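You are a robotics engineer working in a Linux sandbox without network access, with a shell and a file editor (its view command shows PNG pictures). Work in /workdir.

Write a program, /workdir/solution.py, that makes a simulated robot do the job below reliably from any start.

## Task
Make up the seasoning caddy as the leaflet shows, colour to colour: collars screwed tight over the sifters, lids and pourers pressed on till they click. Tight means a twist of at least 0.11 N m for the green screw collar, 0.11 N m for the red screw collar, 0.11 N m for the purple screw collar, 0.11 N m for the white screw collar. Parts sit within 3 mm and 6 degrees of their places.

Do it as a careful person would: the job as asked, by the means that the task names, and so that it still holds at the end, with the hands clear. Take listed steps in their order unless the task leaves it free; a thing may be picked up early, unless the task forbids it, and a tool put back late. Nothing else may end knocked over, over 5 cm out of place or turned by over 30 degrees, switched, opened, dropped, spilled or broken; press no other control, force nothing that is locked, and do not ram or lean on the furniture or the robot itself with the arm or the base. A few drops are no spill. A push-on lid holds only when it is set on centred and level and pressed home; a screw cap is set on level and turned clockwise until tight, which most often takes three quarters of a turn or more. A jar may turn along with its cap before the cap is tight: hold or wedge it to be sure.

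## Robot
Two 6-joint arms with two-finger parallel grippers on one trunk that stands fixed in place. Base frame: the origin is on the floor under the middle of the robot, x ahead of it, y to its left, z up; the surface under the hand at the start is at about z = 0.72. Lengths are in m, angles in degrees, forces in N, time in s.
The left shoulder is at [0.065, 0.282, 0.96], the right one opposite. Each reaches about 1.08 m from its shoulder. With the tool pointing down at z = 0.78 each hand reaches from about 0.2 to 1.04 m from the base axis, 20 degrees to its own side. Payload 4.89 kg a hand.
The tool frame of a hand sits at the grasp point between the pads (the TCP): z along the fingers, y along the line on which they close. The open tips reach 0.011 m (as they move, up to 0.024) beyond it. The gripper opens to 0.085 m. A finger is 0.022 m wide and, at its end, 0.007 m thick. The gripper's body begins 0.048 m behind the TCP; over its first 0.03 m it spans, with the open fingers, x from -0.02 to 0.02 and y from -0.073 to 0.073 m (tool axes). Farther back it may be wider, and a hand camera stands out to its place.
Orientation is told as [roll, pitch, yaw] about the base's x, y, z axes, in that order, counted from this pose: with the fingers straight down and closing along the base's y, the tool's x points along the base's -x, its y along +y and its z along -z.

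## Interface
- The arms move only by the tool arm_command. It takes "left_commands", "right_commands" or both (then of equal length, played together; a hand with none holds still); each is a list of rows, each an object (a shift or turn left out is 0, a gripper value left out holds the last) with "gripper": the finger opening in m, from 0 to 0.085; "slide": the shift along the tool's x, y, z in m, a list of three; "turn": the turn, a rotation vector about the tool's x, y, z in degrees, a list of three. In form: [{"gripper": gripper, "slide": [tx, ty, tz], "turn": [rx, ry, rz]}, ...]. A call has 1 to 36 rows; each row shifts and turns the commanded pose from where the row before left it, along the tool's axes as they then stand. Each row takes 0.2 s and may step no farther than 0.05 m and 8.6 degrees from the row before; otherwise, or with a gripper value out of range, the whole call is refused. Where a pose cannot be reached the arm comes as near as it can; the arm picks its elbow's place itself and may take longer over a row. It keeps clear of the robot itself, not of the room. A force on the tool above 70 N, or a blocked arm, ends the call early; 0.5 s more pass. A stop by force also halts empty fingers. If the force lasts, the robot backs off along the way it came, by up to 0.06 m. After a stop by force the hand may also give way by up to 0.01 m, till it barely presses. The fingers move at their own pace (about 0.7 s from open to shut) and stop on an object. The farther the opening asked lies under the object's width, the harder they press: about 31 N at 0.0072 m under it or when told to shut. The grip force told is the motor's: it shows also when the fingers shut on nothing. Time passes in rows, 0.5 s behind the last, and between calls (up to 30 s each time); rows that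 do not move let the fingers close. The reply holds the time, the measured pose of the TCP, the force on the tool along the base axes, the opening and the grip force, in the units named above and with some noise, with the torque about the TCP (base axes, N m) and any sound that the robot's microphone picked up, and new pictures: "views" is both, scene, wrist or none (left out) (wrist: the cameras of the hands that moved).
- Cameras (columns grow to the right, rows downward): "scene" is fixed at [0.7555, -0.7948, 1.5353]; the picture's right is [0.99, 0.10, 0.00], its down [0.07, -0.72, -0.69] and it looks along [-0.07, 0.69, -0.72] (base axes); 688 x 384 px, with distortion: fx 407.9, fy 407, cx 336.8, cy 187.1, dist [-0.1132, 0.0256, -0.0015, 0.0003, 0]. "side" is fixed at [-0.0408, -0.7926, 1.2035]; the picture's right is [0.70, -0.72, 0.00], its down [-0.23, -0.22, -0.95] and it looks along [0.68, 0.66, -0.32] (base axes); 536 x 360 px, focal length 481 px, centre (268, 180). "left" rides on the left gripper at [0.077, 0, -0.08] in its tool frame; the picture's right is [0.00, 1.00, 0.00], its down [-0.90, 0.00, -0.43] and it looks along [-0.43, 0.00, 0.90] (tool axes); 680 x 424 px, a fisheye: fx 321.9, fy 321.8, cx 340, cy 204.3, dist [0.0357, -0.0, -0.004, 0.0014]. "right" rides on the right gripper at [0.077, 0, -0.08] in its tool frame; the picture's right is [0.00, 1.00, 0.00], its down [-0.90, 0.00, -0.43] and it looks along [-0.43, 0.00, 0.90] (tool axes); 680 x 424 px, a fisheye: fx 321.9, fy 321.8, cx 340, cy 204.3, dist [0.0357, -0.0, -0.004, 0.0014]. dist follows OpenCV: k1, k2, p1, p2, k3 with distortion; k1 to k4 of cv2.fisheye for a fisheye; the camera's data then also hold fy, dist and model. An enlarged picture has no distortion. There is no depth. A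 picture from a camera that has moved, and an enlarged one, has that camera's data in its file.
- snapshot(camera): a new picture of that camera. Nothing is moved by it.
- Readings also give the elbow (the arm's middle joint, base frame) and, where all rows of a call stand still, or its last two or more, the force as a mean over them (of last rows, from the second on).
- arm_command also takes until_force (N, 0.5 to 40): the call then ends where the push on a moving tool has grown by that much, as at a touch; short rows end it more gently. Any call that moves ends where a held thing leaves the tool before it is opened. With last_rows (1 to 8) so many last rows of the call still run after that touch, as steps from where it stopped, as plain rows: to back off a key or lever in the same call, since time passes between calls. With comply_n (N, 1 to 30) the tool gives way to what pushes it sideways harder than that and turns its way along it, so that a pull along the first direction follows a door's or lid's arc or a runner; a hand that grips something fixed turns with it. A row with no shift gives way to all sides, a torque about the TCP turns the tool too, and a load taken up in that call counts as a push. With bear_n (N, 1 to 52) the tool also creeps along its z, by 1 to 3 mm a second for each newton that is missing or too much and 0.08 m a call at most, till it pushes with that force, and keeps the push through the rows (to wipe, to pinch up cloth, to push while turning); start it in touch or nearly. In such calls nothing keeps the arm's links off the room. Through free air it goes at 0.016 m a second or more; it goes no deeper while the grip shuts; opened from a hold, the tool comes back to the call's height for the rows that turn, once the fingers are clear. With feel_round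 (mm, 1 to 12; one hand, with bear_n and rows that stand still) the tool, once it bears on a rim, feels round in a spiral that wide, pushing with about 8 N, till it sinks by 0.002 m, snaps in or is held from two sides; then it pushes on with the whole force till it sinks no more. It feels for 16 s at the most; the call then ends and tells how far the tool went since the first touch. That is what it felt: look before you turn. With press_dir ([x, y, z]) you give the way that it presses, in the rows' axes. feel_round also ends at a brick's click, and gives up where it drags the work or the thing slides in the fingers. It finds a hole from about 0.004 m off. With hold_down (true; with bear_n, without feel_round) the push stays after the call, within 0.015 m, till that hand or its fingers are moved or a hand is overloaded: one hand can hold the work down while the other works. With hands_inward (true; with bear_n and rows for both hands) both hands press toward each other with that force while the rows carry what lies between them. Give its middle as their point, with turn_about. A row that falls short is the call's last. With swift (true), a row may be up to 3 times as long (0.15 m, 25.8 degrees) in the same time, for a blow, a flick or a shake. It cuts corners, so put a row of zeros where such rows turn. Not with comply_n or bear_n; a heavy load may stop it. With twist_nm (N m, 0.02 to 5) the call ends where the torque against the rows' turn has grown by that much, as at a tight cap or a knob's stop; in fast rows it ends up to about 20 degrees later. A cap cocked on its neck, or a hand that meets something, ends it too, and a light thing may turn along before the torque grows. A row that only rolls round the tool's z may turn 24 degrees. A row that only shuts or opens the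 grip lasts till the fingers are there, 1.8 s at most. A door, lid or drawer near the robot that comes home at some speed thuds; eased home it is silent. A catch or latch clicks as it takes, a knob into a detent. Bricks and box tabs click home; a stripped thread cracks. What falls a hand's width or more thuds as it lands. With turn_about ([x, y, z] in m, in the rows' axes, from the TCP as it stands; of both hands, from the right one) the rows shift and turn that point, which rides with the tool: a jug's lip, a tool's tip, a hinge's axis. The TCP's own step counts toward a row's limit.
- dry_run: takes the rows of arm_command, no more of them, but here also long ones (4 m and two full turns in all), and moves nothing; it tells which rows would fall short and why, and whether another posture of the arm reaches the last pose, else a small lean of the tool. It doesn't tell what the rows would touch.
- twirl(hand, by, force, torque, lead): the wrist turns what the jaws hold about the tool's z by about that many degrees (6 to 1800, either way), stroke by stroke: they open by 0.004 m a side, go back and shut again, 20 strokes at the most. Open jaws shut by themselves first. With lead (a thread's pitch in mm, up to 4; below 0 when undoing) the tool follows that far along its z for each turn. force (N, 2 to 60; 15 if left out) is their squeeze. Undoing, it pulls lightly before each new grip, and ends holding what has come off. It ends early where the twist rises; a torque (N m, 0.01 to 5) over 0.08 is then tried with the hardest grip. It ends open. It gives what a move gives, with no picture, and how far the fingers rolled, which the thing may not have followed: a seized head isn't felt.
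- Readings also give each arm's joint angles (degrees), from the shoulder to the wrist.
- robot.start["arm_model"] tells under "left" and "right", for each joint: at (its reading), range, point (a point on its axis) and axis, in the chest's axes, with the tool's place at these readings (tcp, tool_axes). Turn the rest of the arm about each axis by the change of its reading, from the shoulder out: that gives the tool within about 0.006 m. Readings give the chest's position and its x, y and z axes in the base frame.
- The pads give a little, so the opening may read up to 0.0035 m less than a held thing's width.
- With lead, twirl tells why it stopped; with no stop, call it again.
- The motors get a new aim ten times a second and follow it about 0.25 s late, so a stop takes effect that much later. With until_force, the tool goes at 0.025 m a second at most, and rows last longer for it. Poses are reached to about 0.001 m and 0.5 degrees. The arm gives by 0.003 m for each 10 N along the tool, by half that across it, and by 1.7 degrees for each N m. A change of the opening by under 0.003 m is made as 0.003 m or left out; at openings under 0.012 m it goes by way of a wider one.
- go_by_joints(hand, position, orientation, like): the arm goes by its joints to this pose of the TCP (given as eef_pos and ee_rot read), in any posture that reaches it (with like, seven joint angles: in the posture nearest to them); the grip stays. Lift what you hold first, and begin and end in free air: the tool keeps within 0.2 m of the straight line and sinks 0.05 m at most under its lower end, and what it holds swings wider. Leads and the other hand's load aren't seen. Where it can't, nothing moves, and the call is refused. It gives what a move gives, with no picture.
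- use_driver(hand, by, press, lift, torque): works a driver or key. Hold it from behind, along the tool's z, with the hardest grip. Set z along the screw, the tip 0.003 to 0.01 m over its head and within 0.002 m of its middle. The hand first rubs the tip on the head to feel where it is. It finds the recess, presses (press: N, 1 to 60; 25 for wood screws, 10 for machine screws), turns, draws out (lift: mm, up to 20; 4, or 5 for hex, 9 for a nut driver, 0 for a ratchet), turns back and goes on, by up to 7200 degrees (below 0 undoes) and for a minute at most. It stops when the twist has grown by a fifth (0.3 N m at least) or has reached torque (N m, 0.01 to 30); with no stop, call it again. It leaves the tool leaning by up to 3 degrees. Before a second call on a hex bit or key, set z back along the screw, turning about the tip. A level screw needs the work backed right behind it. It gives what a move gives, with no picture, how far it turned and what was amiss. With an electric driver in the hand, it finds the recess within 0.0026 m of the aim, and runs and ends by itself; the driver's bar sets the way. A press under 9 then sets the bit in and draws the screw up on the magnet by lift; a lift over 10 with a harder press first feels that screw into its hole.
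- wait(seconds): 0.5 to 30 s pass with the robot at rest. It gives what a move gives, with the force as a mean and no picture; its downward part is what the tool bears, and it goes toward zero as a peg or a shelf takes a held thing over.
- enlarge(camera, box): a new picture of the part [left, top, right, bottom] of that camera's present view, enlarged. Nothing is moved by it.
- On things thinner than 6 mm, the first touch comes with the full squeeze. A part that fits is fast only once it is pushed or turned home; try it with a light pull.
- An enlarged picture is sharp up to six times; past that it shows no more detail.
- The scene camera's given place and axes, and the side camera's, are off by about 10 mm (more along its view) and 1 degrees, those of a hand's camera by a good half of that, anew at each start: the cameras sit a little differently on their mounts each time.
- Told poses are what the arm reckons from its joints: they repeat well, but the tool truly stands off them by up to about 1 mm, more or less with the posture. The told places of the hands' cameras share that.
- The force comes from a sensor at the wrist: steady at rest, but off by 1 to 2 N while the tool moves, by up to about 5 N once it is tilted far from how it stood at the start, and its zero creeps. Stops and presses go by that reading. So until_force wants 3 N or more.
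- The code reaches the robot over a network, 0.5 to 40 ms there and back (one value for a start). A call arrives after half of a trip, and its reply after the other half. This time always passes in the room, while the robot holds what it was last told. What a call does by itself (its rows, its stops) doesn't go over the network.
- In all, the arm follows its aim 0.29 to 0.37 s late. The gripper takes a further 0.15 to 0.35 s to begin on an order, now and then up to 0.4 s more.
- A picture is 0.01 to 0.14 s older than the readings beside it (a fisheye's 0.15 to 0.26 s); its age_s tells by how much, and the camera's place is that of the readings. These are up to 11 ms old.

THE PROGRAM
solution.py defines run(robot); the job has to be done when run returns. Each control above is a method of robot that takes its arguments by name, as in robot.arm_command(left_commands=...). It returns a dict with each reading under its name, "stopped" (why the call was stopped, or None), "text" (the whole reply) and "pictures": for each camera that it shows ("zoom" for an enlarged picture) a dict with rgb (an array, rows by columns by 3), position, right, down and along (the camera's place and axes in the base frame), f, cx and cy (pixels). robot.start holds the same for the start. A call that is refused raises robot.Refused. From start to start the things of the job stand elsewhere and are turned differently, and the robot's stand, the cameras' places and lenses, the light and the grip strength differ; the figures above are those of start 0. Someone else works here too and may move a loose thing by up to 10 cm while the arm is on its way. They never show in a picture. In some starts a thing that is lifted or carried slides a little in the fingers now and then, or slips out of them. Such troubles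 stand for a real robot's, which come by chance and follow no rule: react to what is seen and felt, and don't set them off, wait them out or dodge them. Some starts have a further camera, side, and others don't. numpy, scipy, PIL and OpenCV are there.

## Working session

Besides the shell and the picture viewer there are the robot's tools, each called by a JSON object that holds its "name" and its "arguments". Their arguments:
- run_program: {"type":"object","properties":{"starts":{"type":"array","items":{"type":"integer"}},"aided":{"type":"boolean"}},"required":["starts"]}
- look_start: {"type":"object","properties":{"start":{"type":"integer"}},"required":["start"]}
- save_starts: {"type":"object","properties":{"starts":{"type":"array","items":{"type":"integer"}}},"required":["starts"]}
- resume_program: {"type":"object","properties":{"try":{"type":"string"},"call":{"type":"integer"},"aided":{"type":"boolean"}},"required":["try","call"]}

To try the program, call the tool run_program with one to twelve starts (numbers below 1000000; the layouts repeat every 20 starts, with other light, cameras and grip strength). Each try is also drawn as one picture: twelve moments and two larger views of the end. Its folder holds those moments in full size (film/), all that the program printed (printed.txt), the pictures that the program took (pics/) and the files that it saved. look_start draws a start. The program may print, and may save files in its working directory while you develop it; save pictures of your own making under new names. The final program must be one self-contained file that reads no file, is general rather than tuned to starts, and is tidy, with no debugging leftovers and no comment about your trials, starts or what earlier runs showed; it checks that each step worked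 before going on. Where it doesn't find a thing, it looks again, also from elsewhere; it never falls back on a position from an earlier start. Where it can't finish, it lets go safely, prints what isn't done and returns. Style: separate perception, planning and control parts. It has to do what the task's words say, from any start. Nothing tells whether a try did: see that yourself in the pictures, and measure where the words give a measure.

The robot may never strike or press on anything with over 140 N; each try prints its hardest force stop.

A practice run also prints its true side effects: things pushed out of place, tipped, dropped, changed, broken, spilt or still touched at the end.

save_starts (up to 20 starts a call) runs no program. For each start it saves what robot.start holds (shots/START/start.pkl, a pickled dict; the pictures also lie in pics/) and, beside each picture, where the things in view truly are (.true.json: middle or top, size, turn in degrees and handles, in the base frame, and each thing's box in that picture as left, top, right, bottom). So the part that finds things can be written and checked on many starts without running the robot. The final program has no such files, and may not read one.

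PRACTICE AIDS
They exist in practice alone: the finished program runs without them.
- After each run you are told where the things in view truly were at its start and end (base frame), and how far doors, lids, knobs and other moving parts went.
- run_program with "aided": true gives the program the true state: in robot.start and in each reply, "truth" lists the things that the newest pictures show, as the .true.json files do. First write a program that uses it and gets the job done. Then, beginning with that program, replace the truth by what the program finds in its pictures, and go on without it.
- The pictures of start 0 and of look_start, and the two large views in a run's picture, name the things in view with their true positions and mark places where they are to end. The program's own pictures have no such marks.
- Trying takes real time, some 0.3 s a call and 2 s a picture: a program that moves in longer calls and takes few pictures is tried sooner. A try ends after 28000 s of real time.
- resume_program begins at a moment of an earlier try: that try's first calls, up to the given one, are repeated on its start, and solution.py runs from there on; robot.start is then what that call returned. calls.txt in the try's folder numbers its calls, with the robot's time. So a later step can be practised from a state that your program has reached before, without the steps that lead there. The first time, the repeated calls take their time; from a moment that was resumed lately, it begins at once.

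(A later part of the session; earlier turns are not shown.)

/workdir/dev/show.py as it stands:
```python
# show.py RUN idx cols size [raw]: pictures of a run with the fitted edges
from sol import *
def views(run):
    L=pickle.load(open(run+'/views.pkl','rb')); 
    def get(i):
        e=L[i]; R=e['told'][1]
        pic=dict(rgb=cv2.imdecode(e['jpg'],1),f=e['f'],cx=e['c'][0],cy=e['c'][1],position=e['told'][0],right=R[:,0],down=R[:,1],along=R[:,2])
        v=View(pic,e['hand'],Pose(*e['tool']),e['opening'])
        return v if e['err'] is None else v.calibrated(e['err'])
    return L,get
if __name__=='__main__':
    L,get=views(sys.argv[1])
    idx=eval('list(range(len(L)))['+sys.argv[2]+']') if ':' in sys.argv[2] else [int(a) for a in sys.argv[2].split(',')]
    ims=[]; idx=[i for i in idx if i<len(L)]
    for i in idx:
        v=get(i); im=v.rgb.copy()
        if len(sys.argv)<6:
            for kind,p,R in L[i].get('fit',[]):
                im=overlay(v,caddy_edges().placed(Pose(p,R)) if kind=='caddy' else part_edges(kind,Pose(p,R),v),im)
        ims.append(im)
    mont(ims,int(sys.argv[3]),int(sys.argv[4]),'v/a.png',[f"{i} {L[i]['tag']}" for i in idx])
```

```bash
cd /workdir; cat src/40_detect.py
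```

```text
# ======================================================================================================================
# Perception: finding the parts
# ======================================================================================================================

AS_LAID_OUT = [(kind, SHAPES[kind].attitudes[0]) for kind in STEPS]


def after_a_fall(fallen):
    """The kinds and attitudes to look for where a part of this kind may have fallen; one bottle can fell another."""
    return AS_LAID_OUT + [(kind, attitude) for kind, shape in SHAPES.items() for attitude in shape.attitudes[1:]
                          if kind == fallen or (shape.square and SHAPES[fallen].square)]


def propped_up(kind):
    """The attitudes, in quarter turns from upright, in which a flat part may lean against something."""
    return [(kind, degrees / 90) for degrees in (20, 38, 55, 125, 142, 160) if kind in PAINTED_RINGS]


def edge_field(picture):
    """Sharp edges as (cos, sin) of twice their normal's angle and a strength, all between -1 and 1."""
    logs = np.log(picture + 20)
    along_x, along_y = (cv2.Sobel(logs, -1, *order, scale=1 / 8) for order in ((1, 0), (0, 1)))
    xx, yy, xy = ((a * b) @ np.ones(3, np.float32) for a, b in ((along_x,) * 2, (along_y,) * 2, (along_x, along_y)))
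    power = xx + yy
    floor = 0.0012 + 0.7 * cv2.GaussianBlur(power, (0, 0), 3)
    return np.dstack([xx - yy, 2 * xy, power]) / (power + floor)[..., None]


def outline_match(edge_map, edges, step):
    """How well the edges, taken as flat, lie on the edge field when they are put at each cell."""
    size = int(np.abs(edges.points[:, :2]).max() / step) + 3
    angles = 2 * np.arctan2(edges.tangents[:, 0], -edges.tangents[:, 1])
    columns, rows = np.round(edges.points[:, :2] / step + size).astype(int).T
    score = 0
    for channel, values in enumerate((np.cos(angles), np.sin(angles))):
        kernel = np.zeros((2 * size + 1,) * 2, np.float32)
        np.add.at(kernel, (rows, columns), values / len(values))
        score = score + cv2.filter2D(edge_map[..., channel], -1, kernel, borderType=0)
    return score


def peaks(score, least, spacing):
    tops = (score >= least) & (score == cv2.dilate(score, np.ones((spacing, spacing))))
    return sorted(zip(*np.nonzero(tops)), key=lambda cell: -score[cell])


def standing_outline(kind, attitude):
    """What shows all round an upright or overturned part from above: layers of (height, flat edges, weight, yaws)."""
    shape = SHAPES[kind]
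    shown = (TOP, UPPER, OUTLINE) if attitude == UPRIGHT else (FOOT, UNDER)
    contours = [contour[:3] for contour in shape.contours if contour[3] in shown and contour[2] > 0.007]
    ring_weight = (0.4 if shape.square else 1) / sum(not square for square, _, _ in contours)
    return [(height if attitude == UPRIGHT else shape.height - height, contour_edges(square, 0, half),
             0.6 if square else ring_weight, np.radians(np.arange(0, 90 if square else 1, 6)))
            for square, height, half in contours]


def lying_outline(kind):
    """Such layers for a part on its side, round its middle and with its top toward x."""
    shape, yaws = SHAPES[kind], np.radians(np.arange(0, 360, 10))
    radius = shape.radius
    if kind == "pourer":
        cap = rectangle_edges((0, 0, 0), POURER_CAP / 2, radius, 0.002, 12)
        spout = [line_edges((0.017, side * 0.0042, 0), (0.037, side * 0.0025, 0), 10) for side in (-1, 1)]
        return [(radius, Edges.joined([cap, *spout]), 1, yaws)]
    ends = np.subtract(shape.band, shape.height / 2)
    rims = [line_edges((x, -0.7 * radius, 0), (x, 0.7 * radius, 0), 20) for x in ends]
    flanks = [line_edges((ends[0], y, 0), (ends[1], y, 0), 10) for y in (-radius, radius)]
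    heights = (2 * radius, 1.8 * radius) if shape.square else (1.85 * radius, radius)
    return [(heights[0], Edges.joined(rims), 0.6, yaws), (heights[1], Edges.joined(flanks), 0.4, yaws)]


def leaning_outline(kind, attitude):
    """Such layers for a flat part that leans toward x: those of its upper end, tilted and cut into slices."""
    end = UPRIGHT if attitude < LYING else OVERTURNED
    tilted = on_table(kind, attitude, (0, 0), 0, 0).pose @ on_table(kind, end, (0, 0), 0, 0).pose.inverse()
    layers = []
    for height, ring, weight, _ in standing_outline(kind, end):
        edges = ring.placed(tilted @ Pose.flat(0, 0, TABLE + height))
        heights = np.round((edges.points[:, 2] - TABLE) / 0.004) * 0.004
        for level in np.unique(heights):
            cut = heights == level
            layers.append((level, Edges(edges.points[cut], edges.tangents[cut], edges.weights[cut]),
                           weight * cut.mean(), np.radians(np.arange(0, 360, 20))))
    return layers


def outline_layers(kind, attitude):
    if attitude == LYING:
        return lying_outline(kind)
    return standing_outline(kind, attitude) if attitude in (UPRIGHT, OVERTURNED) else leaning_outline(kind, attitude)


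def propose(views, area, sought, floor):
    """Rough poses at which the outlines of the sought kinds and attitudes show at their heights over the floor."""
    plan = Plan(area, 0.001)
    fields, proposals = {}, []
    for kind, attitude in sought:
        layers = outline_layers(kind, attitude)
        scores = np.float32(0)
        for height, edges, weight, yaws in layers:
            if height not in fields:
                fields[height] = plan.mean(views, floor + height, edge_field)[0]
            scores = scores + weight * np.stack([
                outline_match(fields[height], edges.placed(Pose.flat(0, 0, 0, yaw)), plan.step) for yaw in yaws])
        score, best_yaw = scores.max(0), max((layer[3] for layer in layers), key=len)[scores.argmax(0)]
        if kind == "pourer":
            yellowness = cv2.blur(plan.mean(views, floor + SHAPES[kind].radius, tint)[0][..., 1], (13, 13))
            score = score * (yellowness > np.median(yellowness) + 0.3)
        proposals += [on_table(kind, attitude, plan.place(*cell), best_yaw[cell], score[cell])
                      for cell in peaks(score, 0.17 if attitude == LYING else 0.2, 21)[:30]]
    proposals += [guess.turned_round() for guess in proposals if guess.attitude == LYING and guess.kind != "pourer"]
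    return [guess.at(guess.pose.shifted(UP * floor)) for guess in proposals]


def best_views(views, point, count):
    """The views that show a point most nearly from above, with room round it."""
    ring = point + 0.025 * np.array([[0, 0, 0], [1, 0, 0], [-1, 0, 0], [0, 1, 0], [0, -1, 0]])
    seeing = [view for view in views if view.sees(view.project(ring)[None]).all()]
    return sorted(seeing, key=lambda view: np.linalg.norm(view.camera.p - point))[:count]


def fit_on_table(thing, views, reaches=(0.003, 0.002, 0.0015, 0.001), starts=()):
    """The thing slid and turned on its support until its edges fit the views, with the fit's quality as its score.

    Of a part that leans, the height and the tilt are fitted too.
    """
    middle, tilt_axis = thing.middle, turn("z", thing.heading)[:, 1]

    def pose(x):
        R = turn("z", x[2]) @ turn(tilt_axis, x[4])
        return Pose(middle + (x[0], x[1], x[3]) + R @ (thing.pose.p - middle), R @ thing.pose.R)

    spreads = (0.005, 0.005, 0.1 * (thing.shape.square or thing.slant > 0.05), 0.002 * thing.leaning,
               0.1 * thing.leaning)
    x, quality = best_alignment(lambda x: [(view, part_edges(thing.kind, pose(x), view)) for view in views],
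                                spreads, reaches, [np.append(start, (0, 0)) for start in starts])
    return Thing(thing.kind, thing.colour, pose(x), quality)


def fit_seated(thing, view, above):
    """A seated part slid and turned until its edges, from this height on it upward, fit the view."""
    def pose(x):
        return thing.pose.nudged((x[0], x[1], 0, 0, 0, x[2]))

    spreads = (0.002, 0.002, 0.08 * (thing.shape.square and above < thing.shape.height / 2))
    starts = [UP * skew for skew in (-spreads[2], spreads[2]) if skew] + ring_of_starts(0.0025)
    x, quality = best_alignment(lambda x: [(view, part_edges(thing.kind, pose(x), view, above))], spreads,
                                (0.002, 0.0015, 0.001, 0.0007, 0.0005, 0.0005), starts)
    return Thing(thing.kind, thing.colour, pose(x), quality)


def paint_points(thing, view):
    """Points on a part, in the world, where the view shows its colour."""
    shape = thing.shape
    if not shape.square and thing.kind != "pourer" and thing.attitude != LYING:
        rings = PAINTED_RINGS[thing.kind][thing.attitude == OVERTURNED]
        return thing.pose.to_world(np.concatenate([contour_edges(False, *ring).points for ring in rings]))
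    heights = np.linspace(0.038, 0.051, 5) if shape.square else np.linspace(0.003, min(thing.length - 0.003, 0.014), 5)
    band = Edges.joined([contour_edges(shape.square, height, shape.radius) for height in heights])
    outward = np.cross(band.tangents, UP)
    outward *= np.sign((outward * band.points).sum(1))[:, None]
    facing = (unit(thing.pose.to_local(view.camera.p) - band.points) * outward).sum(1)
    return thing.pose.to_world(band.points[facing > 0.15])


def paint_of(thing, views):
    """A part's tint against the table's; None if the views do not show it."""
    samples = []
    for view in views:
        pixels = view.project(paint_points(thing, view))[None]
        if pixels.size and view.sees(pixels).sum() > 20:
            samples.append(tint(view.colours(pixels)[view.sees(pixels)]) - table_tint(view))
    return np.median(np.concatenate(samples), axis=0) if samples else None


def ring_tints(thing, view, radius):
    """The tints round a circle in the plane of whichever end of a part is up."""
    ring = contour_edges(False, thing.shape.height * (thing.attitude == UPRIGHT), radius)
    return tint(view.colours(view.project(thing.pose.to_world(ring.points))[None]))[0]


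def ring_step(thing, views, inner, outer):
    """How much the tint changes between two such circles, all the way round and not only where a shadow ends."""
    steps = np.concatenate([ring_tints(thing, view, outer) - ring_tints(thing, view, inner) for view in views])
    return np.linalg.norm(np.median(steps, axis=0))


def shows_sieve(thing, views):
    """Whether the lightness goes up and down twelve times round what would be a sifter's outer ring of holes."""
    waves = abs(np.fft.rfft([ring_tints(thing, view, 0.0115)[:, 2] for view in views])) / 28
    return (waves[:, 12] > 3 * (0.003 + np.sqrt((waves[:, [7, 8, 9, 15, 16, 17]] ** 2).mean(1)))).any()


def looks_hollow(thing, views):
    """Whether a lid shows a dark ring between its middle and its rim, as it does when it lies open end up."""
    return min(ring_step(thing, views, 0.011, 0.0165), ring_step(thing, views, 0.0165, 0.0197)) > 0.12


def filled_at_foot(thing, views):
    """Whether a lying bottle shows its contents, yellower or darker than empty glass, toward its supposed foot."""
    spots = thing.pose.to_world(np.outer((0.012, sum(thing.shape.band) - 0.012), UP)) + UP * 0.012
    foot, top = np.mean([tint(view.colours(view.project(spots)[None]))[0] for view in views], axis=0) @ (0, 1, -0.3)
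    return foot > top + 0.05


def stands_out(thing, paint, view):
    """Whether a small part's colour ends round it, as that of a piece of wood would not."""
    pixels = view.project(thing.middle + contour_edges(False, 0, thing.shape.radius + 0.012).points)
    gaps = (tint(view.colours(pixels[None]))[0] - table_tint(view) - paint)[:, :2]
    return np.mean(np.linalg.norm(gaps, axis=1) < 0.45 * np.hypot(*paint[:2])) < 0.15


def colour_name(paint, choices):
    """Which of the colours a tint is, or None."""
    chroma, hue = np.hypot(paint[0], paint[1]), np.arctan2(paint[1], paint[0])
    if "white" in choices and chroma < 0.17:
        return "white" if paint[2] > -0.1 else None
    gaps = {name: abs(wrap(hue - np.arctan2(*tint(PAINT[name])[1::-1]))) for name in choices if name != "white"}
    name = min(gaps, key=gaps.get)
    return name if chroma > 0.12 and gaps[name] < np.radians(28) else None


def has_its_marks(thing, paint, views):
    """Whether the views show what sets a part in this attitude apart from others of much the same outline."""
    chroma = np.hypot(*paint[:2])
    if thing.shape.square:
        return thing.attitude == UPRIGHT or (colour_name(paint, POCKETS) in thing.shape.colours
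                                             and filled_at_foot(thing, views))
    if thing.kind == "pourer":
        return chroma > 0.3 and any(stands_out(thing, paint, view) for view in views)
    if thing.attitude == LYING:
        return chroma > 0.3 or paint[2] > 0.15
    if (chroma < 0.17 and shows_sieve(thing, views)) != ((thing.kind, thing.attitude) == ("sifter", UPRIGHT)):
        return False
    if thing.kind == "sifter":
        return chroma < 0.17
    if thing.kind == "collar":
        return ring_step(thing, views, 0.004, 0.016 if thing.attitude == UPRIGHT else 0.022) > 0.25
    return looks_hollow(thing, views) == (thing.attitude == OVERTURNED)


def identify(thing, views):
    """Names the colour of a fitted part; None where the pictures do not show such a part after all."""
    paint = paint_of(thing, views)
    if paint is None or not has_its_marks(thing, paint, views):
        return None
    return "grey" if thing.kind == "sifter" else colour_name(paint, thing.shape.colours)


def least_fit(thing, view):
    """The quality of a fit from which on a close view bears a part out; undersides, flanks and glass show few edges."""
    if thing.pose.to_local(view.camera.p)[2] < 0:
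        return 0.28
    return 0.35 if thing.shape.square or thing.attitude != UPRIGHT else 0.45


def looks_like(thing, view):
    """Whether a close view, with the hand's shadow in it, leaves a part's colour and marks as they were seen before."""
    paint = paint_of(thing, [view])
    if paint is None:
        return True
    if (thing.kind, thing.attitude) == ("sifter", UPRIGHT):
        return shows_sieve(thing, [view])
    if (thing.kind, thing.attitude) == ("lid", UPRIGHT) and looks_hollow(thing, [view]):
        return False
    if np.hypot(*table_tint(view)[:2]) > 0.2 and thing.middle[2] > TABLE + CADDY_HEIGHT:
        return True  # the caddy fills the view, and leaves no grey to judge a colour by
    if thing.colour in ("white", "grey"):
        return np.hypot(*paint[:2]) < 0.25
    return colour_name(paint, [name for name in thing.shape.colours if name != "white"]) == thing.colour


def detect(views, area, sought, ruled_out, floor=0.0):
    """The parts of the sought kinds and attitudes within the area, surest first.

    They rest on a floor this high over the table; ruled_out(point) bars a place.
    """
    found = []
    for guess in sorted(propose(views, area, sought, floor), key=lambda guess: -guess.score):
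        seeing = best_views(views, guess.middle, 5)
        if not seeing or ruled_out(guess.middle):
            continue
        if any(other.score > guess.score + 0.85 and guess.crowds(other, 0.03) for other in found):
            continue
        thing = fit_on_table(guess, seeing)
        if thing.score < 0.55 and identify(thing, seeing):
            thing = fit_on_table(guess, seeing, starts=ring_of_starts(0.004))
        thing.colour = identify(thing, seeing) if thing.score > 0.25 else None
        if thing.colour:
            quality = np.median([fit_on_table(thing, [view], (0.002, 0.0015, 0.001)).score for view in seeing[:3]])
            thing.score = guess.score + quality
            if quality > (0.32 if thing.shape.square and thing.attitude == LYING else 0.38) and thing.score > 0.68:
                found.append(thing)
    kept = []
    for thing in sorted(found, key=lambda thing: -thing.score):
        if not any(thing.crowds(other, 0.9 * (thing.shape.radius + other.shape.radius)) for other in kept):
            kept.append(thing)
    return kept


def leaflet_edges():
    half, top = LEAFLET_HALF_WIDTH, np.array([np.tan(LEAFLET_LEAN), 0, 1]) * LEAFLET_HEIGHT
    sides = [line_edges((0, side, 0) + 0.05 * top, (0, side, 0) + 0.5 * top, 20) for side in (-half, half)]
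    return Edges.joined(sides + [line_edges((0, 0.01 - half, 0), (0, half - 0.01, 0), 40)])


def find_leaflet(views, caddy):
    """The middle of the leaflet's lower edge, with x toward its back, and the quality of the fit.

    That edge shows as a long step up to white with print behind it, somewhere beyond the caddy.
    """
    def step_up(picture):
        light = np.pad(tint(picture)[..., 2:], ((0, 0), (3, 2), (0, 0)), mode="edge")
        return np.clip(light[:, 5:] - light[:, :-5], 0, 0.4)

    plan = Plan(WORK_AREA, 0.002)
    printed = cv2.blur(plan.mean(views, 0.03, edge_field)[0][..., 2], (25, 1))
    evidence = plan.mean(views, 0.004, step_up)[0][..., 0] * np.minimum(np.pad(printed, ((0, 0), (0, 22)))[:, 22:], 0.2)
    evidence *= plan.x > caddy.p[0] + CADDY_HALF[1]
    along = np.arange(-135, 136)
    yaws = np.radians(np.arange(-20, 20.1, 0.5))
    score, best_yaw = np.zeros_like(evidence), np.zeros_like(evidence)
    for yaw in yaws:
        kernel = np.zeros((len(along),) * 2, np.float32)
        rows, columns = (np.round(along * factor).astype(int) + 135 for factor in (np.cos(yaw), -np.sin(yaw)))
        kernel[rows, columns] = np.where(abs(along) * plan.step < LEAFLET_HALF_WIDTH, 1, -1)
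        here = cv2.filter2D(evidence, -1, kernel, borderType=0)
        best_yaw[here > score] = yaw
        score = np.maximum(score, here)
    fits = []
    for cell in peaks(score, 0.4 * score.max(), 21)[:4]:
        guess = Pose.flat(*plan.place(*cell), yaw=best_yaw[cell])
        near = sorted(views, key=lambda view: np.linalg.norm(view.camera.p - guess.p))[:8]
        x, quality = align(lambda x: [(view, leaflet_edges().placed(guess.nudged(x))) for view in near],
                           (0.005, 0.02, 0, 0, 0, 0.02), (0.02, 0.015, 0.01, 0.006, 0.004, 0.003))
        fits.append((guess.nudged(x), quality))
    return max(fits, key=lambda fit: fit[1])


def bare_table(views, area):
    """A plan of the area, and for each cell how far it is from anything that is not seen as smooth table."""
    plan = Plan(area, 0.002)
    edges, count = plan.mean(views, 0.005, edge_field)
    busy = (cv2.blur(edges[..., 2], (3, 3)) > 0.22) | (count == 0)
    busy[[0, -1]] = busy[:, [0, -1]] = True
    return plan, cv2.distanceTransform((~busy).astype(np.uint8), cv2.DIST_L2, 5) * plan.step


def fit_in_hand(thing, view):
    """How a held part sits in the tool frame, sought near how it sat before, and the quality of the fit.

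    One picture tells little about depth and tilt, so these are left as they were unless it shows a clear change.
    """
    grip = thing.pose
    pivot = Pose(grip.to_world(UP * np.clip(grip.to_local(np.zeros(3))[2], 0, thing.shape.height)))
    about_pivot = pivot.inverse() @ grip
    free = np.array([0.003, 0.001, 0.003, 0.01, 0.05, 0.01 * (thing.shape.square or abs(grip.R[2, 2]) < 0.9)])

    def held(x):
        return pivot.nudged(x) @ about_pivot

    def scene(x):
        return [(view, part_edges(thing.kind, view.tool @ held(x), view))]

    reaches = (0.002, 0.0015, 0.001, 0.0007, 0.0005)
    steady = align(scene, free * (1, 1, 0, 0, 0, 1), reaches)
    slides = [(*(-0.003 * steps * view.tool.R[2, ::2]), 0) for steps in sorted(range(-5, 9), key=abs)]
    slides += itertools.product((0, -0.003, 0.003), (0, 0.003, 0.007, -0.003), (0, -0.15, 0.15))
    starts = [np.array([along, 0, down, 0, tilt, 0]) for along, down, tilt in slides] if steady[1] < 0.7 else []
    best = best_alignment(scene, free, reaches, starts)
    slight = abs(best[0][2]) < 0.0012 and abs(best[0][4]) < np.radians(2.5)
    x, quality = steady if steady[1] > best[1] - (0.1 if slight else 0.0) else best
    return held(x), quality
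```

View /workdir/runs/036_start111/film.png

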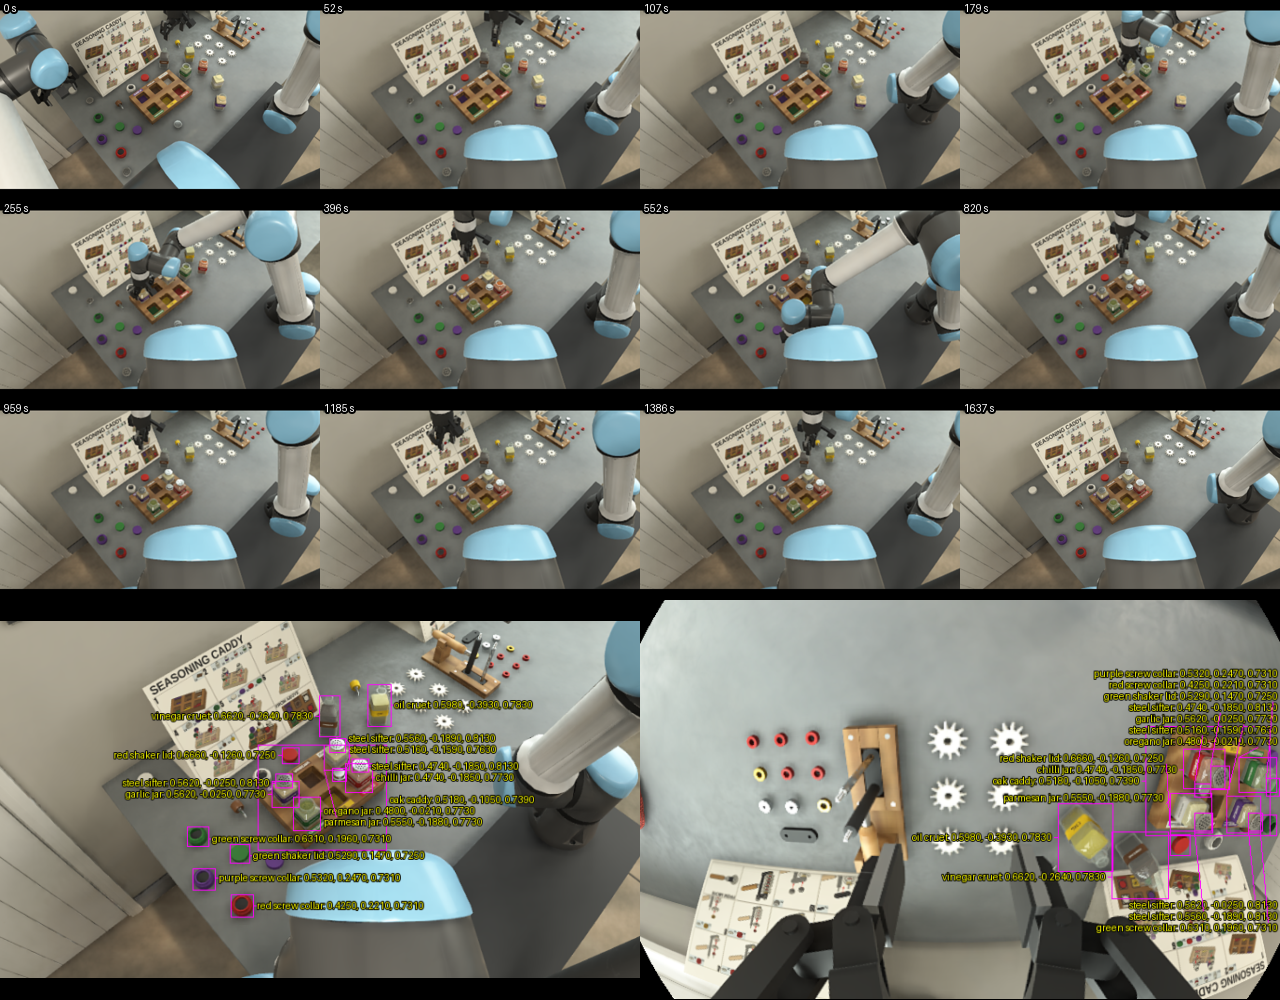

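```bash
cd /workdir; wc runs/036_start111/calls.txt; sed -n 395,470p runs/036_start111/calls.txt | cut -c1-220; cat dev/hook.py; cat dev/st.py; cat dev/e12.py
```

```text
 1053  4212 24418 runs/036_start111/calls.txt
395 589.7 s arm_command
396 589.7 s enlarge
397 590.8 s arm_command
398 592.9 s arm_command
399 594.0 s arm_command
400 594.0 s enlarge
401 595.2 s arm_command
402 597.3 s arm_command
403 598.4 s arm_command
404 598.4 s enlarge
405 599.5 s arm_command
406 601.8 s arm_command
407 602.9 s arm_command
408 602.9 s enlarge
409 604.1 s arm_command
410 606.2 s arm_command
411 607.3 s arm_command
412 607.3 s enlarge
413 608.4 s arm_command
414 610.5 s arm_command
415 611.6 s arm_command
416 611.6 s enlarge
417 612.8 s arm_command
418 616.9 s arm_command
419 618.0 s arm_command
420 619.1 s arm_command
421 621.2 s arm_command
422 622.3 s arm_command
423 622.3 s enlarge
424 623.5 s arm_command
425 625.6 s arm_command
426 626.7 s arm_command
427 626.7 s enlarge
428 627.8 s arm_command
429 629.9 s arm_command
430 631.0 s arm_command
431 631.0 s enlarge
432 632.2 s arm_command
433 634.5 s arm_command
434 635.6 s arm_command
435 635.6 s enlarge
436 636.7 s arm_command
437 638.8 s arm_command
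438 639.9 s arm_command
439 639.9 s enlarge
440 641.1 s arm_command
441 643.2 s arm_command
442 644.3 s arm_command
443 644.3 s enlarge
444 645.4 s arm_command
445 647.7 s arm_command
446 648.8 s arm_command
447 648.8 s enlarge
448 650.0 s arm_command
449 652.1 s arm_command
450 653.2 s arm_command
451 653.2 s enlarge
452 666.5 s arm_command
453 668.6 s arm_command
454 669.7 s arm_command
455 669.7 s enlarge
456 670.9 s arm_command
457 672.8 s arm_command
458 673.9 s arm_command
459 673.9 s enlarge
460 675.0 s arm_command
461 676.9 s arm_command
462 676.9 s enlarge
463 692.9 s arm_command
464 694.4 s arm_command
465 695.5 s arm_command
466 695.5 s enlarge
467 696.6 s arm_command
468 698.5 s arm_command
469 699.6 s arm_command
470 699.6 s enlarge


# ---- dev hook
import pickle, time, sys, traceback, os
LOG = []
np.set_printoptions(suppress=True, linewidth=200)
def mm(v): return (np.asarray(v) * 1000).round(1).tolist()
def deg(R): return Rotation.from_matrix(R).as_rotvec(degrees=True).round(1).tolist()
_OUT = open('trace.txt', 'w')
def tr(*a): print(*a, file=_OUT, flush=True)
_pic = Arm.picture
def _picture(self, box):
    v = _pic(self, box)
    f = sys._getframe(2)
    LOG.append(dict(tag=f.f_code.co_name, hand=self.hand, jpg=cv2.imencode('.jpg', v.rgb, [1, 96])[1], f=v.focus, c=v.centre,
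                    told=(v.told.p, v.told.R), tool=(v.tool.p, v.tool.R), opening=v.opening, err=self.mount_error, t=self.readings['time_s']))
    return v
Arm.picture = _picture
_call = Arm.call
def _c(self, name, **k):
    r = _call(self, name, **k)
    extra = [t for t in r['text'].split('\n') if not t.startswith(('left_', 'right_', 'chest', 'time_s')) and 'joints allow' not in t]
    opts = {a: b for a, b in k.items() if not a.endswith('_commands')}
    if extra or (opts and list(opts) != ['until_force']):
        tr('   ', r['time_s'], name, opts, mm(self.pose.p), 'F', r[self.hand + '_force'], 'T', r[self.hand + '_ft_torque'], 'w', r[self.hand + '_gripper_width'], [e.replace('the force on the tool changed by as much as was asked','UF').split('; the commanded pose')[0][:400] for e in extra])
    return r
Arm.call = _c
def _wrap(name, show):
    f = globals()[name]
    def g(*a, **k):
        r = f(*a, **k)
        if sys._getframe(1).f_code.co_name not in ('detect',): show(r, *a, **k)
        return r
    globals()[name] = g
def _note(kind, pose): LOG[-1].setdefault('fit', []).append((kind, pose.p, pose.R))
def _s1(r, thing, views, *a): _note(thing.kind, r.pose); tr(' pic', len(LOG) - 1, 'table', thing, mm(r.pose.p), 'd', mm(r.pose.p - thing.pose.p)[:2], deg(r.pose.R @ thing.pose.R.T)[2], 'q', round(r.score, 2))
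def _s2(r, thing, view, *a, **k): _note(thing.kind, r.pose); tr(' pic', len(LOG) - 1, 'top', thing, mm(r.pose.p), 'd', mm(r.pose.p - thing.pose.p)[:2], deg(r.pose.R @ thing.pose.R.T)[2], 'q', round(r.score, 2))
def _s3(r, thing, view): grip = thing.pose; _note(thing.kind, view.tool @ r[0]); tr(' pic', len(LOG) - 1, 'hand', thing, mm(r[0].p), 'd', mm(r[0].p - grip.p), deg(r[0].R @ grip.R.T), 'q', round(r[1], 2), 'w', view.opening)
def _s4(r, views, guess): _note('caddy', r[0]); tr(' pic', len(LOG) - 1, 'caddy', mm(r[0].p)[:2], 'd', mm(r[0].p - guess.p)[:2], deg(r[0].R @ guess.R.T)[2], 'q', round(r[1], 2))
def _s5(r, *a): tr('calibrate', mm(r[0][:3]), np.degrees(r[0][3:]).round(2), mm(r[1].p), round(np.degrees(r[1].yaw), 2), 'q', round(r[2], 2))
_wrap('fit_on_table', _s1); _wrap('fit_seated', _s2); _wrap('fit_in_hand', _s3); _wrap('fit_caddy', _s4); _wrap('exact_mount', _s5); _wrap('find_leaflet', lambda r, *a: tr('leaflet', mm(r[0].p), round(np.degrees(r[0].yaw), 1), 'q', round(r[1], 2)))
def dump(): pickle.dump(LOG, open('views.pkl', 'wb'))
def truth(job, word=''):
    r = job.worker.robot.snapshot(camera='scene')
    for t in r.get('truth', []):
        if word in t['name']: tr('  TRUE', t['name'], mm(t['centre']), t['yaw'], t['tilt'], mm(t['foot_top_z']))
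def save_state(job, name):
    """For resume_program: prints the number of calls by the time."""
    S = dict(arms=[{k: v for k, v in a.__dict__.items() if k not in ('robot', 'readings')} for a in job.arms],
             job={k: v for k, v in job.__dict__.items() if k not in ('arms', 'worker')}, worker=job.worker.hand)
    def plain(o):
        if isinstance(o, (Pose, Thing, Scene, Kinematics, Plan)): return ('@', type(o).__name__, plain(o.__dict__))
        if isinstance(o, dict): return {k: plain(v) for k, v in o.items()}
        if isinstance(o, list): return [plain(v) for v in o]
        if isinstance(o, tuple): return tuple(plain(v) for v in o)
        return o
    pickle.dump(plain(S), open(name + '.pkl', 'wb')); tr('STATE', name, job.worker.readings['time_s'])
def load_state(robot, path):
    def back(o):
        if isinstance(o, tuple) and len(o) == 3 and isinstance(o[0], str) and o[0] == '@':
            x = object.__new__(globals()[o[1]]); x.__dict__.update(back(o[2])); return x
        if isinstance(o, dict): return {k: back(v) for k, v in o.items()}
        if isinstance(o, list): return [back(v) for v in o]
        if isinstance(o, tuple): return tuple(back(v) for v in o)
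        return o
    S = back(pickle.load(open(path, 'rb'))); job = object.__new__(Cell); job.__dict__.update(S['job']); job.arms = []
    readings = dict(robot.wait(seconds=0.5))
    for d in S['arms']:
        a = object.__new__(Arm); a.__dict__.update(d); a.robot = robot; a.readings = readings; a.aim = a.pose; a.clicked = False; job.arms.append(a)
    job.__dict__.setdefault('done', set(job.scene.seated))
    job.arms.sort(key=lambda a: a.hand != S['worker'])
    return job
def _step(name):
    f = globals()[name]
    def g(cell, *a, **k):
        tr('#', cell.worker.readings['time_s'], name, *[x.hand if isinstance(x, Arm) else (mm(x.p), round(np.degrees(x.yaw)), 'lean', round(np.degrees(np.arcsin(x.R[2, 0])))) if isinstance(x, Pose) else mm(x) if isinstance(x, np.ndarray) and x.ndim == 1 else '' if isinstance(x, np.ndarray) else x for x in a])
        r = f(cell, *a, **k)
        if name in ('first_survey', 'survey_again', 'look_round'): tr('  loose', len(cell.scene.loose), [f"{t}{('','(l)','(o)')[t.attitude]} {t.middle[0]:.3f} {t.middle[1]:.3f} {t.score:.2f}" for t in cell.scene.loose])
        if name == 'press_top': tr('  proud', mm(r))
        if name == 'work_on' and a[1] in ('green', 'yellow') or name == 'first_survey': save_state(cell, 's_' + (a[0] if a else 'survey'))
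        return r
    globals()[name] = g
for _n in ('work_on', 'take', 'put_down', 'recover', 'look_round', 'survey_again', 'first_survey', 'find_caddy', 'press_top', 'hover_over', 'square_up', 'withdraw'): _step(_n)
_run = run
def run(robot):
    try: _run(robot)
    except Exception: traceback.print_exc()
    dump()
def go_on(robot, path):
    try:
        cell = load_state(robot, '/workdir/runs/' + path)
        assemble(cell)
        withdraw(cell)
    except Exception: traceback.print_exc()
    dump()
_recover = recover
def recover(cell, setback, *a):
    n = len(LOG); pic = cell.worker.robot.enlarge(camera='scene', box=[150, 40, 560, 384])['pictures']['zoom']['rgb']
    cv2.imwrite(f'rec_{n}.jpg', pic[..., ::-1]); dump()
    return _recover(cell, setback, *a)
from show import *
np.set_printoptions(suppress=True,linewidth=220)
def state(path):
    G=globals()
    def back(o):
        if isinstance(o, tuple) and len(o) == 3 and isinstance(o[0], str) and o[0] == '@':
            x = object.__new__(G[o[1]]); x.__dict__.update(back(o[2])); return x
        if isinstance(o, dict): return {k: back(v) for k, v in o.items()}
        if isinstance(o, list): return [back(v) for v in o]
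        if isinstance(o, tuple): return tuple(back(v) for v in o)
        return o
    S=back(pickle.load(open(path,'rb'))); return S['job']['scene'],{a['hand']:a['chain'] for a in S['arms']}
def mm(v): return (np.asarray(v)*1000).round(1).tolist()
def leaflet_box(P):
    w=LEAFLET_HALF_WIDTH; t=np.array([np.tan(LEAFLET_LEAN),0,1])*LEAFLET_HEIGHT
    return Edges.joined([line_edges((0,-w,0),(0,w,0),60)]+[line_edges((0,s*w,0),t+(0,s*w,0),40) for s in (-1,1)]+[line_edges(t+(0,-w,0),t+(0,w,0),60)]+[line_edges((0,s*w,0),(LEAFLET_DEPTH,s*w,0),20) for s in (-1,1)]+[line_edges((LEAFLET_DEPTH,-.5,0),(LEAFLET_DEPTH,.5,0),60)]).placed(P)

def mounts(run):
    S=pickle.load(open(run+'/s_survey.pkl','rb')); return {a['hand']:a['mount_error'] for a in S['arms']}
def survey_views(run):
    L,get=views(run); err=mounts(run)
    return [get(i).calibrated(err[e['hand']]) for i,e in enumerate(L[:15])]
# props small parts against things or lays them on the caddy, then has them found and picked up
import random
def true_near(cell, p):
    r = cell.worker.robot.snapshot(camera='scene')
    for t in r.get('truth', []):
        if level_gap(t['centre'], p) < 0.06: tr('  TRUE', t['name'], mm(t['centre']), t['yaw'], t['tilt'])
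def prop(cell, mode, rng):
    arm, scene = cell.worker, cell.scene; part = arm.held
    for _ in range(60):
        if mode == 'top':
            spot = scene.caddy.to_world((rng.choice((-0.041, 0.041)) + rng.uniform(-.004, .004), rng.uniform(-0.01, 0.01), 0))
            rests = [part.resting(spot[:2], turn('z', a)) for a in np.radians(np.arange(0, 360, 30))]
            tools = [r.pose.shifted(UP * (CADDY_HEIGHT + 0.003)) @ part.pose.inverse() for r in rests]
        else:
            tilt = np.radians(rng.uniform(50, 55) if mode == 'wall' else rng.uniform(35, 55))
            if mode == 'wall':
                side = rng.randrange(4); h = scene.caddy.yaw + side * np.pi / 2
                base = scene.caddy.p + turn('z', h) @ (CADDY_HALF[side % 2], rng.uniform(-0.06, 0.06), 0)
            else:
                base = rng.choice([t for t in scene.loose if t.kind in ('collar', 'lid')]).middle; h = rng.uniform(0, 2 * np.pi)
            for d in np.arange(0.005, 0.07, 0.001):
                R = turn('z', h) @ turn('y', tilt); rest = part.resting((base + d * turn('z', h)[:, 0])[:2], R)
                if scene.clearance(rest.outline()) > 0.0005: break
            tools = [rest.pose.shifted(UP * 0.001) @ Pose(np.zeros(3), turn('z', a)) @ part.pose.inverse() for a in (0,)]
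            tools = [t.shifted(UP * max(0, TABLE + 0.002 - t.to_world(open_hand(part))[:, 2].min())) for t in tools]
        tool = cell.choose(arm, tools, open_hand(part))
        if tool: break
    else:
        tr('NO PLACE'); put_down(cell, arm); return None
    cell.travel(arm, tool.shifted(UP * 0.04)); arm.feel_toward(tool, 4); part = arm.release(); arm.rise_over(part)
    return part
def survey_again(*a): pass
NEAR = []
_likeliest = Scene.likeliest
def _near(self, kind, colour):
    keep = self.loose
    if NEAR: self.loose = [t for t in keep if all(level_gap(t.middle, o) > 0.02 for o in NEAR)]
    try: return _likeliest(self, kind, colour)
    finally: self.loose = keep
Scene.likeliest = _near
_step('look_in_odd_places')
_odd = look_in_odd_places
def look_in_odd_places(cell, kind, p):
    n = len(LOG); _odd(cell, kind, p)
    tr('  odd', n, [f"{t} t{np.degrees(np.arccos(np.clip(t.pose.R[2,2],-1,1))):.0f} h{np.degrees(t.heading):.0f} {mm(t.middle)} {t.score:.2f}" for t in cell.scene.loose if t.kind == kind and level_gap(t.middle, p) < 0.2])
def attempts(cell, kind, colour):
    setback = None
    for _ in range(6):
        try:
            if setback: recover(cell, setback, kind, colour)
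            if cell.worker.held is None: pick_up(cell, kind, colour)
            return True
        except Setback as t: setback = t; print(' ', t)
        except Stuck as t: print(' ', t); return False
def run(robot):
    try:
        cell = Cell(robot); first_survey(cell); rng = random.Random(int(cell.scene.caddy.p[0] * 1e5))
        for colour in ('white', 'green'):
            try: work_on(cell, 'jar', colour)
            except Setback as t: recover(cell, t, 'jar', colour); empty_hand(cell, cell.worker)
        modes = ['part', 'part', 'wall', 'part', 'top']; kinds = ['sifter', 'sifter', 'lid', 'lid', 'collar']; rng.shuffle(kinds)
        for mode, kind, colour in zip(modes, kinds, ('white', 'purple', 'red', 'green', rng.choice(SHAKER_COLOURS))):
            NEAR.clear(); cell.scene.lost = []
            if not attempts(cell, kind, colour): continue
            try: part = prop(cell, mode, rng)
            except Setback as t: print('prop failed', t); recover(cell, t, kind, colour); empty_hand(cell, cell.worker); continue
            if not part: continue
            tr('TRIAL', mode, part, mm(part.middle)); NEAR[:] = [t.middle for t in cell.scene.loose if t.kind == kind]
            cell.scene.write_off(part); look_round(cell, part); true_near(cell, part.middle)
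            flat = cell.scene.likeliest(kind, colour) is not None
            ok = attempts(cell, kind, colour); print(mode, part, 'plain' if flat else 'odd', 'OK' if ok else 'FAILED'); dump()
            if ok:
                try: put_down(cell, cell.worker)
                except Setback as t: print('put_down', t); recover(cell, t, kind, colour); empty_hand(cell, cell.worker)
    except Exception: traceback.print_exc()
    dump()
```

```bash
cd /workdir; cat src/60_arm.py; cat src/20_views.py | head -120
```

```text
# ======================================================================================================================
# Control: one arm with its hand and camera
# ======================================================================================================================

ROW_SHIFT, ROW_TURN, ROWS_PER_CALL = 0.047, np.radians(8.2), 36
FULL_OPENING = 0.085
CLICK = re.compile("heard:.*(snap|click)")
HOVER = 0.055  # over a part: clear of it, and near enough for a good look


class Setback(Exception):
    """A step did not work out, and may be tried again."""


class Missing(Setback):
    def __init__(self, thing):
        super().__init__(f"the {thing} is not where it was")
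        self.thing = thing


class BadHold(Setback):
    """The part has to be put down and taken afresh."""


class CaddyMoved(Setback):
    """The caddy has to be looked for."""


class Blocked(Setback):
    """Something that was not known of is in the hand's way at this point."""

    def __init__(self, reason, point):
        super().__init__(reason)
        self.point = point


class Stuck(Exception):
    """The job cannot go on."""


def rows_through(poses):
    steps = [a.inverse() @ b for a, b in zip(poses, poses[1:])]
    return [{"slide": step.p.tolist(), "turn": Rotation.from_matrix(step.R).as_rotvec(degrees=True).tolist()}
            for step in steps]


def pose_gap(a, b):
    """The distance and the angle between two poses."""
    return np.linalg.norm(a.p - b.p), Rotation.from_matrix(a.R.T @ b.R).magnitude()


class Arm:
    def __init__(self, robot, hand, readings):
        self.robot, self.hand, self.readings = robot, hand, readings
        chest = Pose(np.array(readings["chest position"]), np.array(readings["chest axes"]).T)
        self.chain = Kinematics(readings["arm_model"][hand], chest)
        self.lens = readings["pictures"][hand]
        self.aim = self.pose  # the commanded pose, from which the rows of a call count
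        self.mount_error = None
        self.clicked = False  # whether a click has been heard since this was last reset
        self.held = None  # the part in the fingers, with its pose in the tool frame
        self.held_width = 0.0

    def reading(self, name):
        return np.array(self.readings[f"{self.hand}_{name}"])

    @property
    def pose(self):
        R = Rotation.from_euler("xyz", self.reading("ee_rot"), degrees=True).as_matrix()
        return Pose(self.reading("eef_pos"), R @ POINTING_DOWN)

    @property
    def opening(self):
        return float(self.reading("gripper_width"))

    @property
    def twist(self):
        """How far the wrist is turned from straight."""
        return self.pose.yaw - self.chain.bearing(self.pose.p)

    def load(self):
        """A list with the held part at its place in the world, or an empty one."""
        return [self.held.at(self.pose @ self.held.pose)] if self.held else []

    def gripping(self):
        """Whether the fingers still have the held part between them."""
        return self.opening > self.held_width - 0.0055

    def body(self):
        """Points over the hand and what it holds, in the tool frame."""
        return np.concatenate([hand_points(self.opening)] + ([self.held.outline()] if self.held else []))

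    def ask(self, name, **arguments):
        try:
            reply = getattr(self.robot, name)(**arguments)
        except self.robot.Refused as refusal:
            raise Setback(f"the robot refused a call: {refusal}") from refusal
        self.clicked |= bool(CLICK.search(reply["text"]))
        return reply

    def call(self, name, **arguments):
        """A call that moves the arm; its readings are kept."""
        reply = self.ask(name, **arguments)
        self.readings.update(reply)
        return reply

    def send(self, rows, **options):
        reply = self.call("arm_command", **{self.hand + "_commands": rows}, **options)
        if reply["stopped"]:
            self.aim = self.pose
        return reply

    def can_follow(self, corners):
        """Whether the robot finds the path within reach and clear of itself."""
        for shift in (0.05, 0.1, 0.2):
            rows = rows_through(sampled(self.chain, [self.aim] + corners, shift, 0.6))
            if len(rows) <= ROWS_PER_CALL:
                return "fall short" not in self.ask("dry_run", **{self.hand + "_commands": rows})["text"]
        return False

    def move(self, target, pace=1.0, corrections=1, **guard):
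        """Goes straight to the pose through free air, easing in and out, and checks that it got there."""
        between, length, angle = glide(self.chain, self.aim, target)
        if length < 0.0001 and angle < np.radians(0.1):
            return
        shares = np.linspace(0, 1, int(1.5 * max(length / ROW_SHIFT, angle / ROW_TURN) / pace) + 2)
        rows = rows_through([between(share ** 2 * (3 - 2 * share)) for share in shares]) + [{}]
        for first in range(0, len(rows), ROWS_PER_CALL):
            stopped = self.send(rows[first:first + ROWS_PER_CALL], **guard)["stopped"]
            if stopped:
                raise Blocked(f"the {self.hand} arm was stopped: {stopped}", self.pose.p)
        distance, angle = pose_gap(self.pose, target)
        self.aim = target.shifted(0.3 * (self.pose.p - target.p))
        if distance > 0.002 or angle > np.radians(0.4):
            self.aim = self.pose
        if distance > 0.003 or angle > np.radians(2):
            if not corrections:
                raise Setback(f"the {self.hand} arm fell short by {distance * 1000:.0f} mm")
            self.move(target, pace, corrections - 1, **guard)

    def rise(self, height):
        """Goes straight up, unless the tool is that high already."""
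        if height > self.pose.p[2] + 0.001:
            self.move(self.aim.shifted(UP * (height - self.aim.p[2])), pace=0.6)

    def feel_toward(self, target, force, row=0.004):
        """Goes slowly to the pose, but ends at a touch. Returns whether something was touched."""
        between, length, _ = glide(self.chain, self.aim, target)
        poses = [between(share) for share in np.linspace(0, 1, min(int(length / row), ROWS_PER_CALL - 2) + 2)]
        self.aim = target
        return bool(self.send(rows_through(poses) + [{}], until_force=force)["stopped"])

    def twirl(self, degrees, torque):
        """Screws what is between the fingers by that much at most. Returns whether the twist rose to the torque."""
        reply = self.call("twirl", hand=self.hand, by=degrees, force=20, torque=torque,
                          lead=float(np.sign(degrees)) * THREAD_PITCH * 1000)
        self.aim = self.pose
        return "rose to the torque" in reply["text"]

    def set_opening(self, opening):
        self.send([{"gripper": float(np.clip(opening, 0, FULL_OPENING))}, {}])

    def close_on(self, thing):
        """Grips a part, which has to stop the fingers at its width."""
        self.held_width = grip_width(thing)
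        self.set_opening(self.held_width - 0.009)
        if not self.gripping() or self.opening > self.held_width + 0.002:
            self.set_opening(clear_opening(thing))
            raise Missing(thing)
        grip = self.pose.inverse() @ thing.pose
        self.held = thing.at(grip.shifted((0, -grip.p[1], 0)))

    def release(self):
        """Opens the fingers just clear of the held part, and returns that as it stands in the world."""
        part, = self.load()
        self.set_opening(clear_opening(part))
        self.held = None
        return part

    def rise_over(self, thing):
        self.rise(thing.outline()[:, 2].max() + HOVER)

    def picture(self, box):
        reply = self.ask("enlarge", camera=self.hand, box=box)
        view = View(reply["pictures"]["zoom"], self.hand, self.pose, self.opening)
        return view if self.mount_error is None else view.calibrated(self.mount_error)

    def look(self, points):
        """An enlarged picture that takes in the points, as far as the camera can see them."""
        local = (self.pose @ CAMERA_IN_TOOL).to_local(points).reshape(-1, 1, 3)
        local[..., 2] = np.maximum(local[..., 2], 0.01)
        lens = self.lens
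        matrix = np.array([[lens["f"], 0, lens["cx"]], [0, lens["fy"], lens["cy"]], [0, 0, 1]])
        pixels = cv2.fisheye.projectPoints(local, np.zeros(3), np.zeros(3), matrix, lens["dist"])[0][:, 0]
        size = np.array(lens["rgb"].shape[1::-1])
        low, high = pixels.min(0).clip(0, size), pixels.max(0).clip(0, size)
        half = np.clip((high - low).max() / 2 + 22, 60, size.min() / 2)
        middle = np.clip((low + high) / 2, half, size - half)
        return self.picture([int(value) for value in (*(middle - half), *(middle + half))])

    def look_below(self):
        """A wide picture of the table straight under the camera."""
        height, width = self.lens["rgb"].shape[:2]
        return self.picture([int(0.23 * width), 0, int(0.77 * width), int(0.54 * height)])


# ======================================================================================================================
# Perception: pictures and edge fitting
# ======================================================================================================================

class View:
    """An enlarged picture of a hand's camera, with the camera's pose and a mask of what the fingers hide."""

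    def __init__(self, picture, hand, tool, opening):
        self.hand, self.tool, self.opening = hand, tool, opening
        self.rgb = picture["rgb"]
        self.focus, self.centre = picture["f"], np.array([picture["cx"], picture["cy"]])
        self.camera = self.told = tool @ CAMERA_IN_TOOL
        self.smooth = cv2.GaussianBlur(self.rgb.astype(np.float32), (0, 0), 1.2)
        self.clear = self.finger_mask(0.010)

    def mounted(self, error):
        """This view with its camera moved on its mount by a shift and a turn along the tool's axes."""
        view = copy.copy(self)
        R = self.tool.R
        view.camera = Pose(self.told.p + R @ error[:3], Rotation.from_rotvec(R @ error[3:]).as_matrix() @ self.told.R)
        return view

    def calibrated(self, error):
        view = self.mounted(error)
        view.clear = view.finger_mask(0.0008)
        return view

    def finger_mask(self, margin):
        mask = np.ones(self.rgb.shape[:2], np.uint8)
        for low, high in [*hand_boxes(self.opening)[:4], PALM]:
            self.blank(mask, self.tool.to_world(list(itertools.product(*zip(low - margin, high + margin)))))
        mask[:3] = mask[-3:] = mask[:, :3] = mask[:, -3:] = 0
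        return mask

    def blank(self, mask, points):
        cv2.fillConvexPoly(mask, cv2.convexHull(self.project(points).clip(-2e4, 2e4).astype(np.int32)), 0)

    def without(self, things):
        """This view with whatever these things hide masked out."""
        view = copy.copy(self)
        view.clear = self.clear.copy()
        for thing in things:
            self.blank(view.clear, thing.outline())
        return view

    def project(self, points):
        local = self.camera.to_local(points)
        return self.focus * local[..., :2] / np.maximum(local[..., 2:], 1e-3) + self.centre

    def rays(self, pixels):
        slope = (np.asarray(pixels) - self.centre) / self.focus
        return unit(np.concatenate([slope, np.ones_like(slope[..., :1])], -1) @ self.camera.R.T)

    def colours(self, pixels):
        return cv2.remap(self.smooth, pixels.astype(np.float32), None, cv2.INTER_LINEAR, None, cv2.BORDER_REPLICATE)

    def sees(self, pixels):
        return cv2.remap(self.clear, pixels.astype(np.float32), None, cv2.INTER_NEAREST) > 0

    def pixels_per_metre(self, point):
        return self.focus / self.camera.to_local(point)[2]


@dataclass
class Edges:
    """Points on the edges of a model, their directions, and how much each one counts."""
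    points: np.ndarray
    tangents: np.ndarray
    weights: np.ndarray

    @staticmethod
    def joined(parts):
        return Edges(*(np.concatenate([getattr(part, name) for part in parts])
                       for name in ("points", "tangents", "weights")))

    def placed(self, pose):
        return Edges(pose.to_world(self.points), self.tangents @ pose.R.T, self.weights)


def line_edges(start, end, count):
    start, end = np.asarray(start, float), np.asarray(end, float)
    return Edges(np.linspace(start, end, count), np.tile(unit(end - start), (count, 1)), np.ones(count))


def rectangle_edges(middle, half_x, half_y, corner, count):
    sides = []
    for sign in (-1, 1):
        sides.append(line_edges((corner - half_x, sign * half_y, 0), (half_x - corner, sign * half_y, 0), count))
        sides.append(line_edges((sign * half_x, corner - half_y, 0), (sign * half_x, half_y - corner, 0), count))
    return Edges.joined(sides).placed(Pose(np.asarray(middle, float)))


def contour_edges(square, height, half):
    if square:
        return rectangle_edges(UP * height, half, half, 0.006, 14)
    angles = np.linspace(0, 2 * np.pi, 56, endpoint=False)
    outward = np.stack([np.cos(angles), np.sin(angles), 0 * angles], 1)
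    return Edges(outward * half + UP * height, np.cross(UP, outward), np.ones(len(angles)))


def flank_edges(eye, low, high, low_radius, high_radius):
    """The two outlines of a cone about the z axis, as seen from the eye."""
    lines = []
    for sign in (-1, 1):
        spread = np.arccos(min(1.0, low_radius / np.hypot(eye[0], eye[1])))
        angle = np.arctan2(eye[1], eye[0]) + sign * spread
        outward = np.array([np.cos(angle), np.sin(angle), 0])
        lines.append(line_edges(outward * low_radius + UP * low, outward * high_radius + UP * high, 14))
    return Edges.joined(lines)


def square_flanks(eye, low, high, half):
    """The left and right outlines of a square prism with rounded corners, as seen from the eye."""
    inset = half - GLASS_CORNER
    lines = []
    for corner in itertools.product((-inset, inset), (-inset, inset), (0,)):
        both = flank_edges(eye - corner, low, high, GLASS_CORNER, GLASS_CORNER).placed(Pose(np.array(corner)))
        lines += [(both.points[0], both.points[13]), (both.points[14], both.points[27])]
    bearings = [wrap(np.arctan2(*(foot - eye)[1::-1]) - np.arctan2(-eye[1], -eye[0])) for foot, _ in lines]
    return Edges.joined([line_edges(*lines[pick(bearings)], 14) for pick in (np.argmin, np.argmax)])
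```

```bash
cd /workdir; ls runs/036_start111/pics/*.png | sed 's/.*\///; s/_.*//' | sort -n | awk '$1>280' | tr '\n' ' '; cat runs/036_start111/pics/466_zoom.json 2>/dev/null || ls runs/036_start111/pics | grep json | sort -n | sed -n 120,125p
```

```text
282 291 294 299 305 308 313 323 325 326 329 335 341 344 349 357 359 360 362 368 379 382 386 393 407 410 414 421 423 424 426 431 439 443 447 451 455 459 467 471 475 479 483 487 491 496 500 504 507 512 516 520 527 531 535 540 544 548 555 559 563 567 571 576 580 584 588 591 595 599 603 607 614 618 622 627 631 635 641 645 649 653 657 661 666 670 673 677 681 686 690 693 699 703 707 711 715 720 727 731 735 739 743 747 751 755 759 762 766 770 773 777 784 788 792 796 800 803 810 814 818 822 826 830 833 838 842 846 850 854 858 861 869 873 877 881 885 889 896 900 904 908 912 916 921 925 929 933 937 941 945 949 957 961 965 969 973 977 983 987 991 995 999 1003 1007 1011 1016 1020 1024 1028 1032 1036 1043 1047 1051 1055 1059 1064 1071 1075 1079 1083 1087 1091 1095 1099 1103 1107 1111 512_zoom.json
516_zoom.json
520_zoom.json
527_zoom.json
531_zoom.json
535_zoom.json
```

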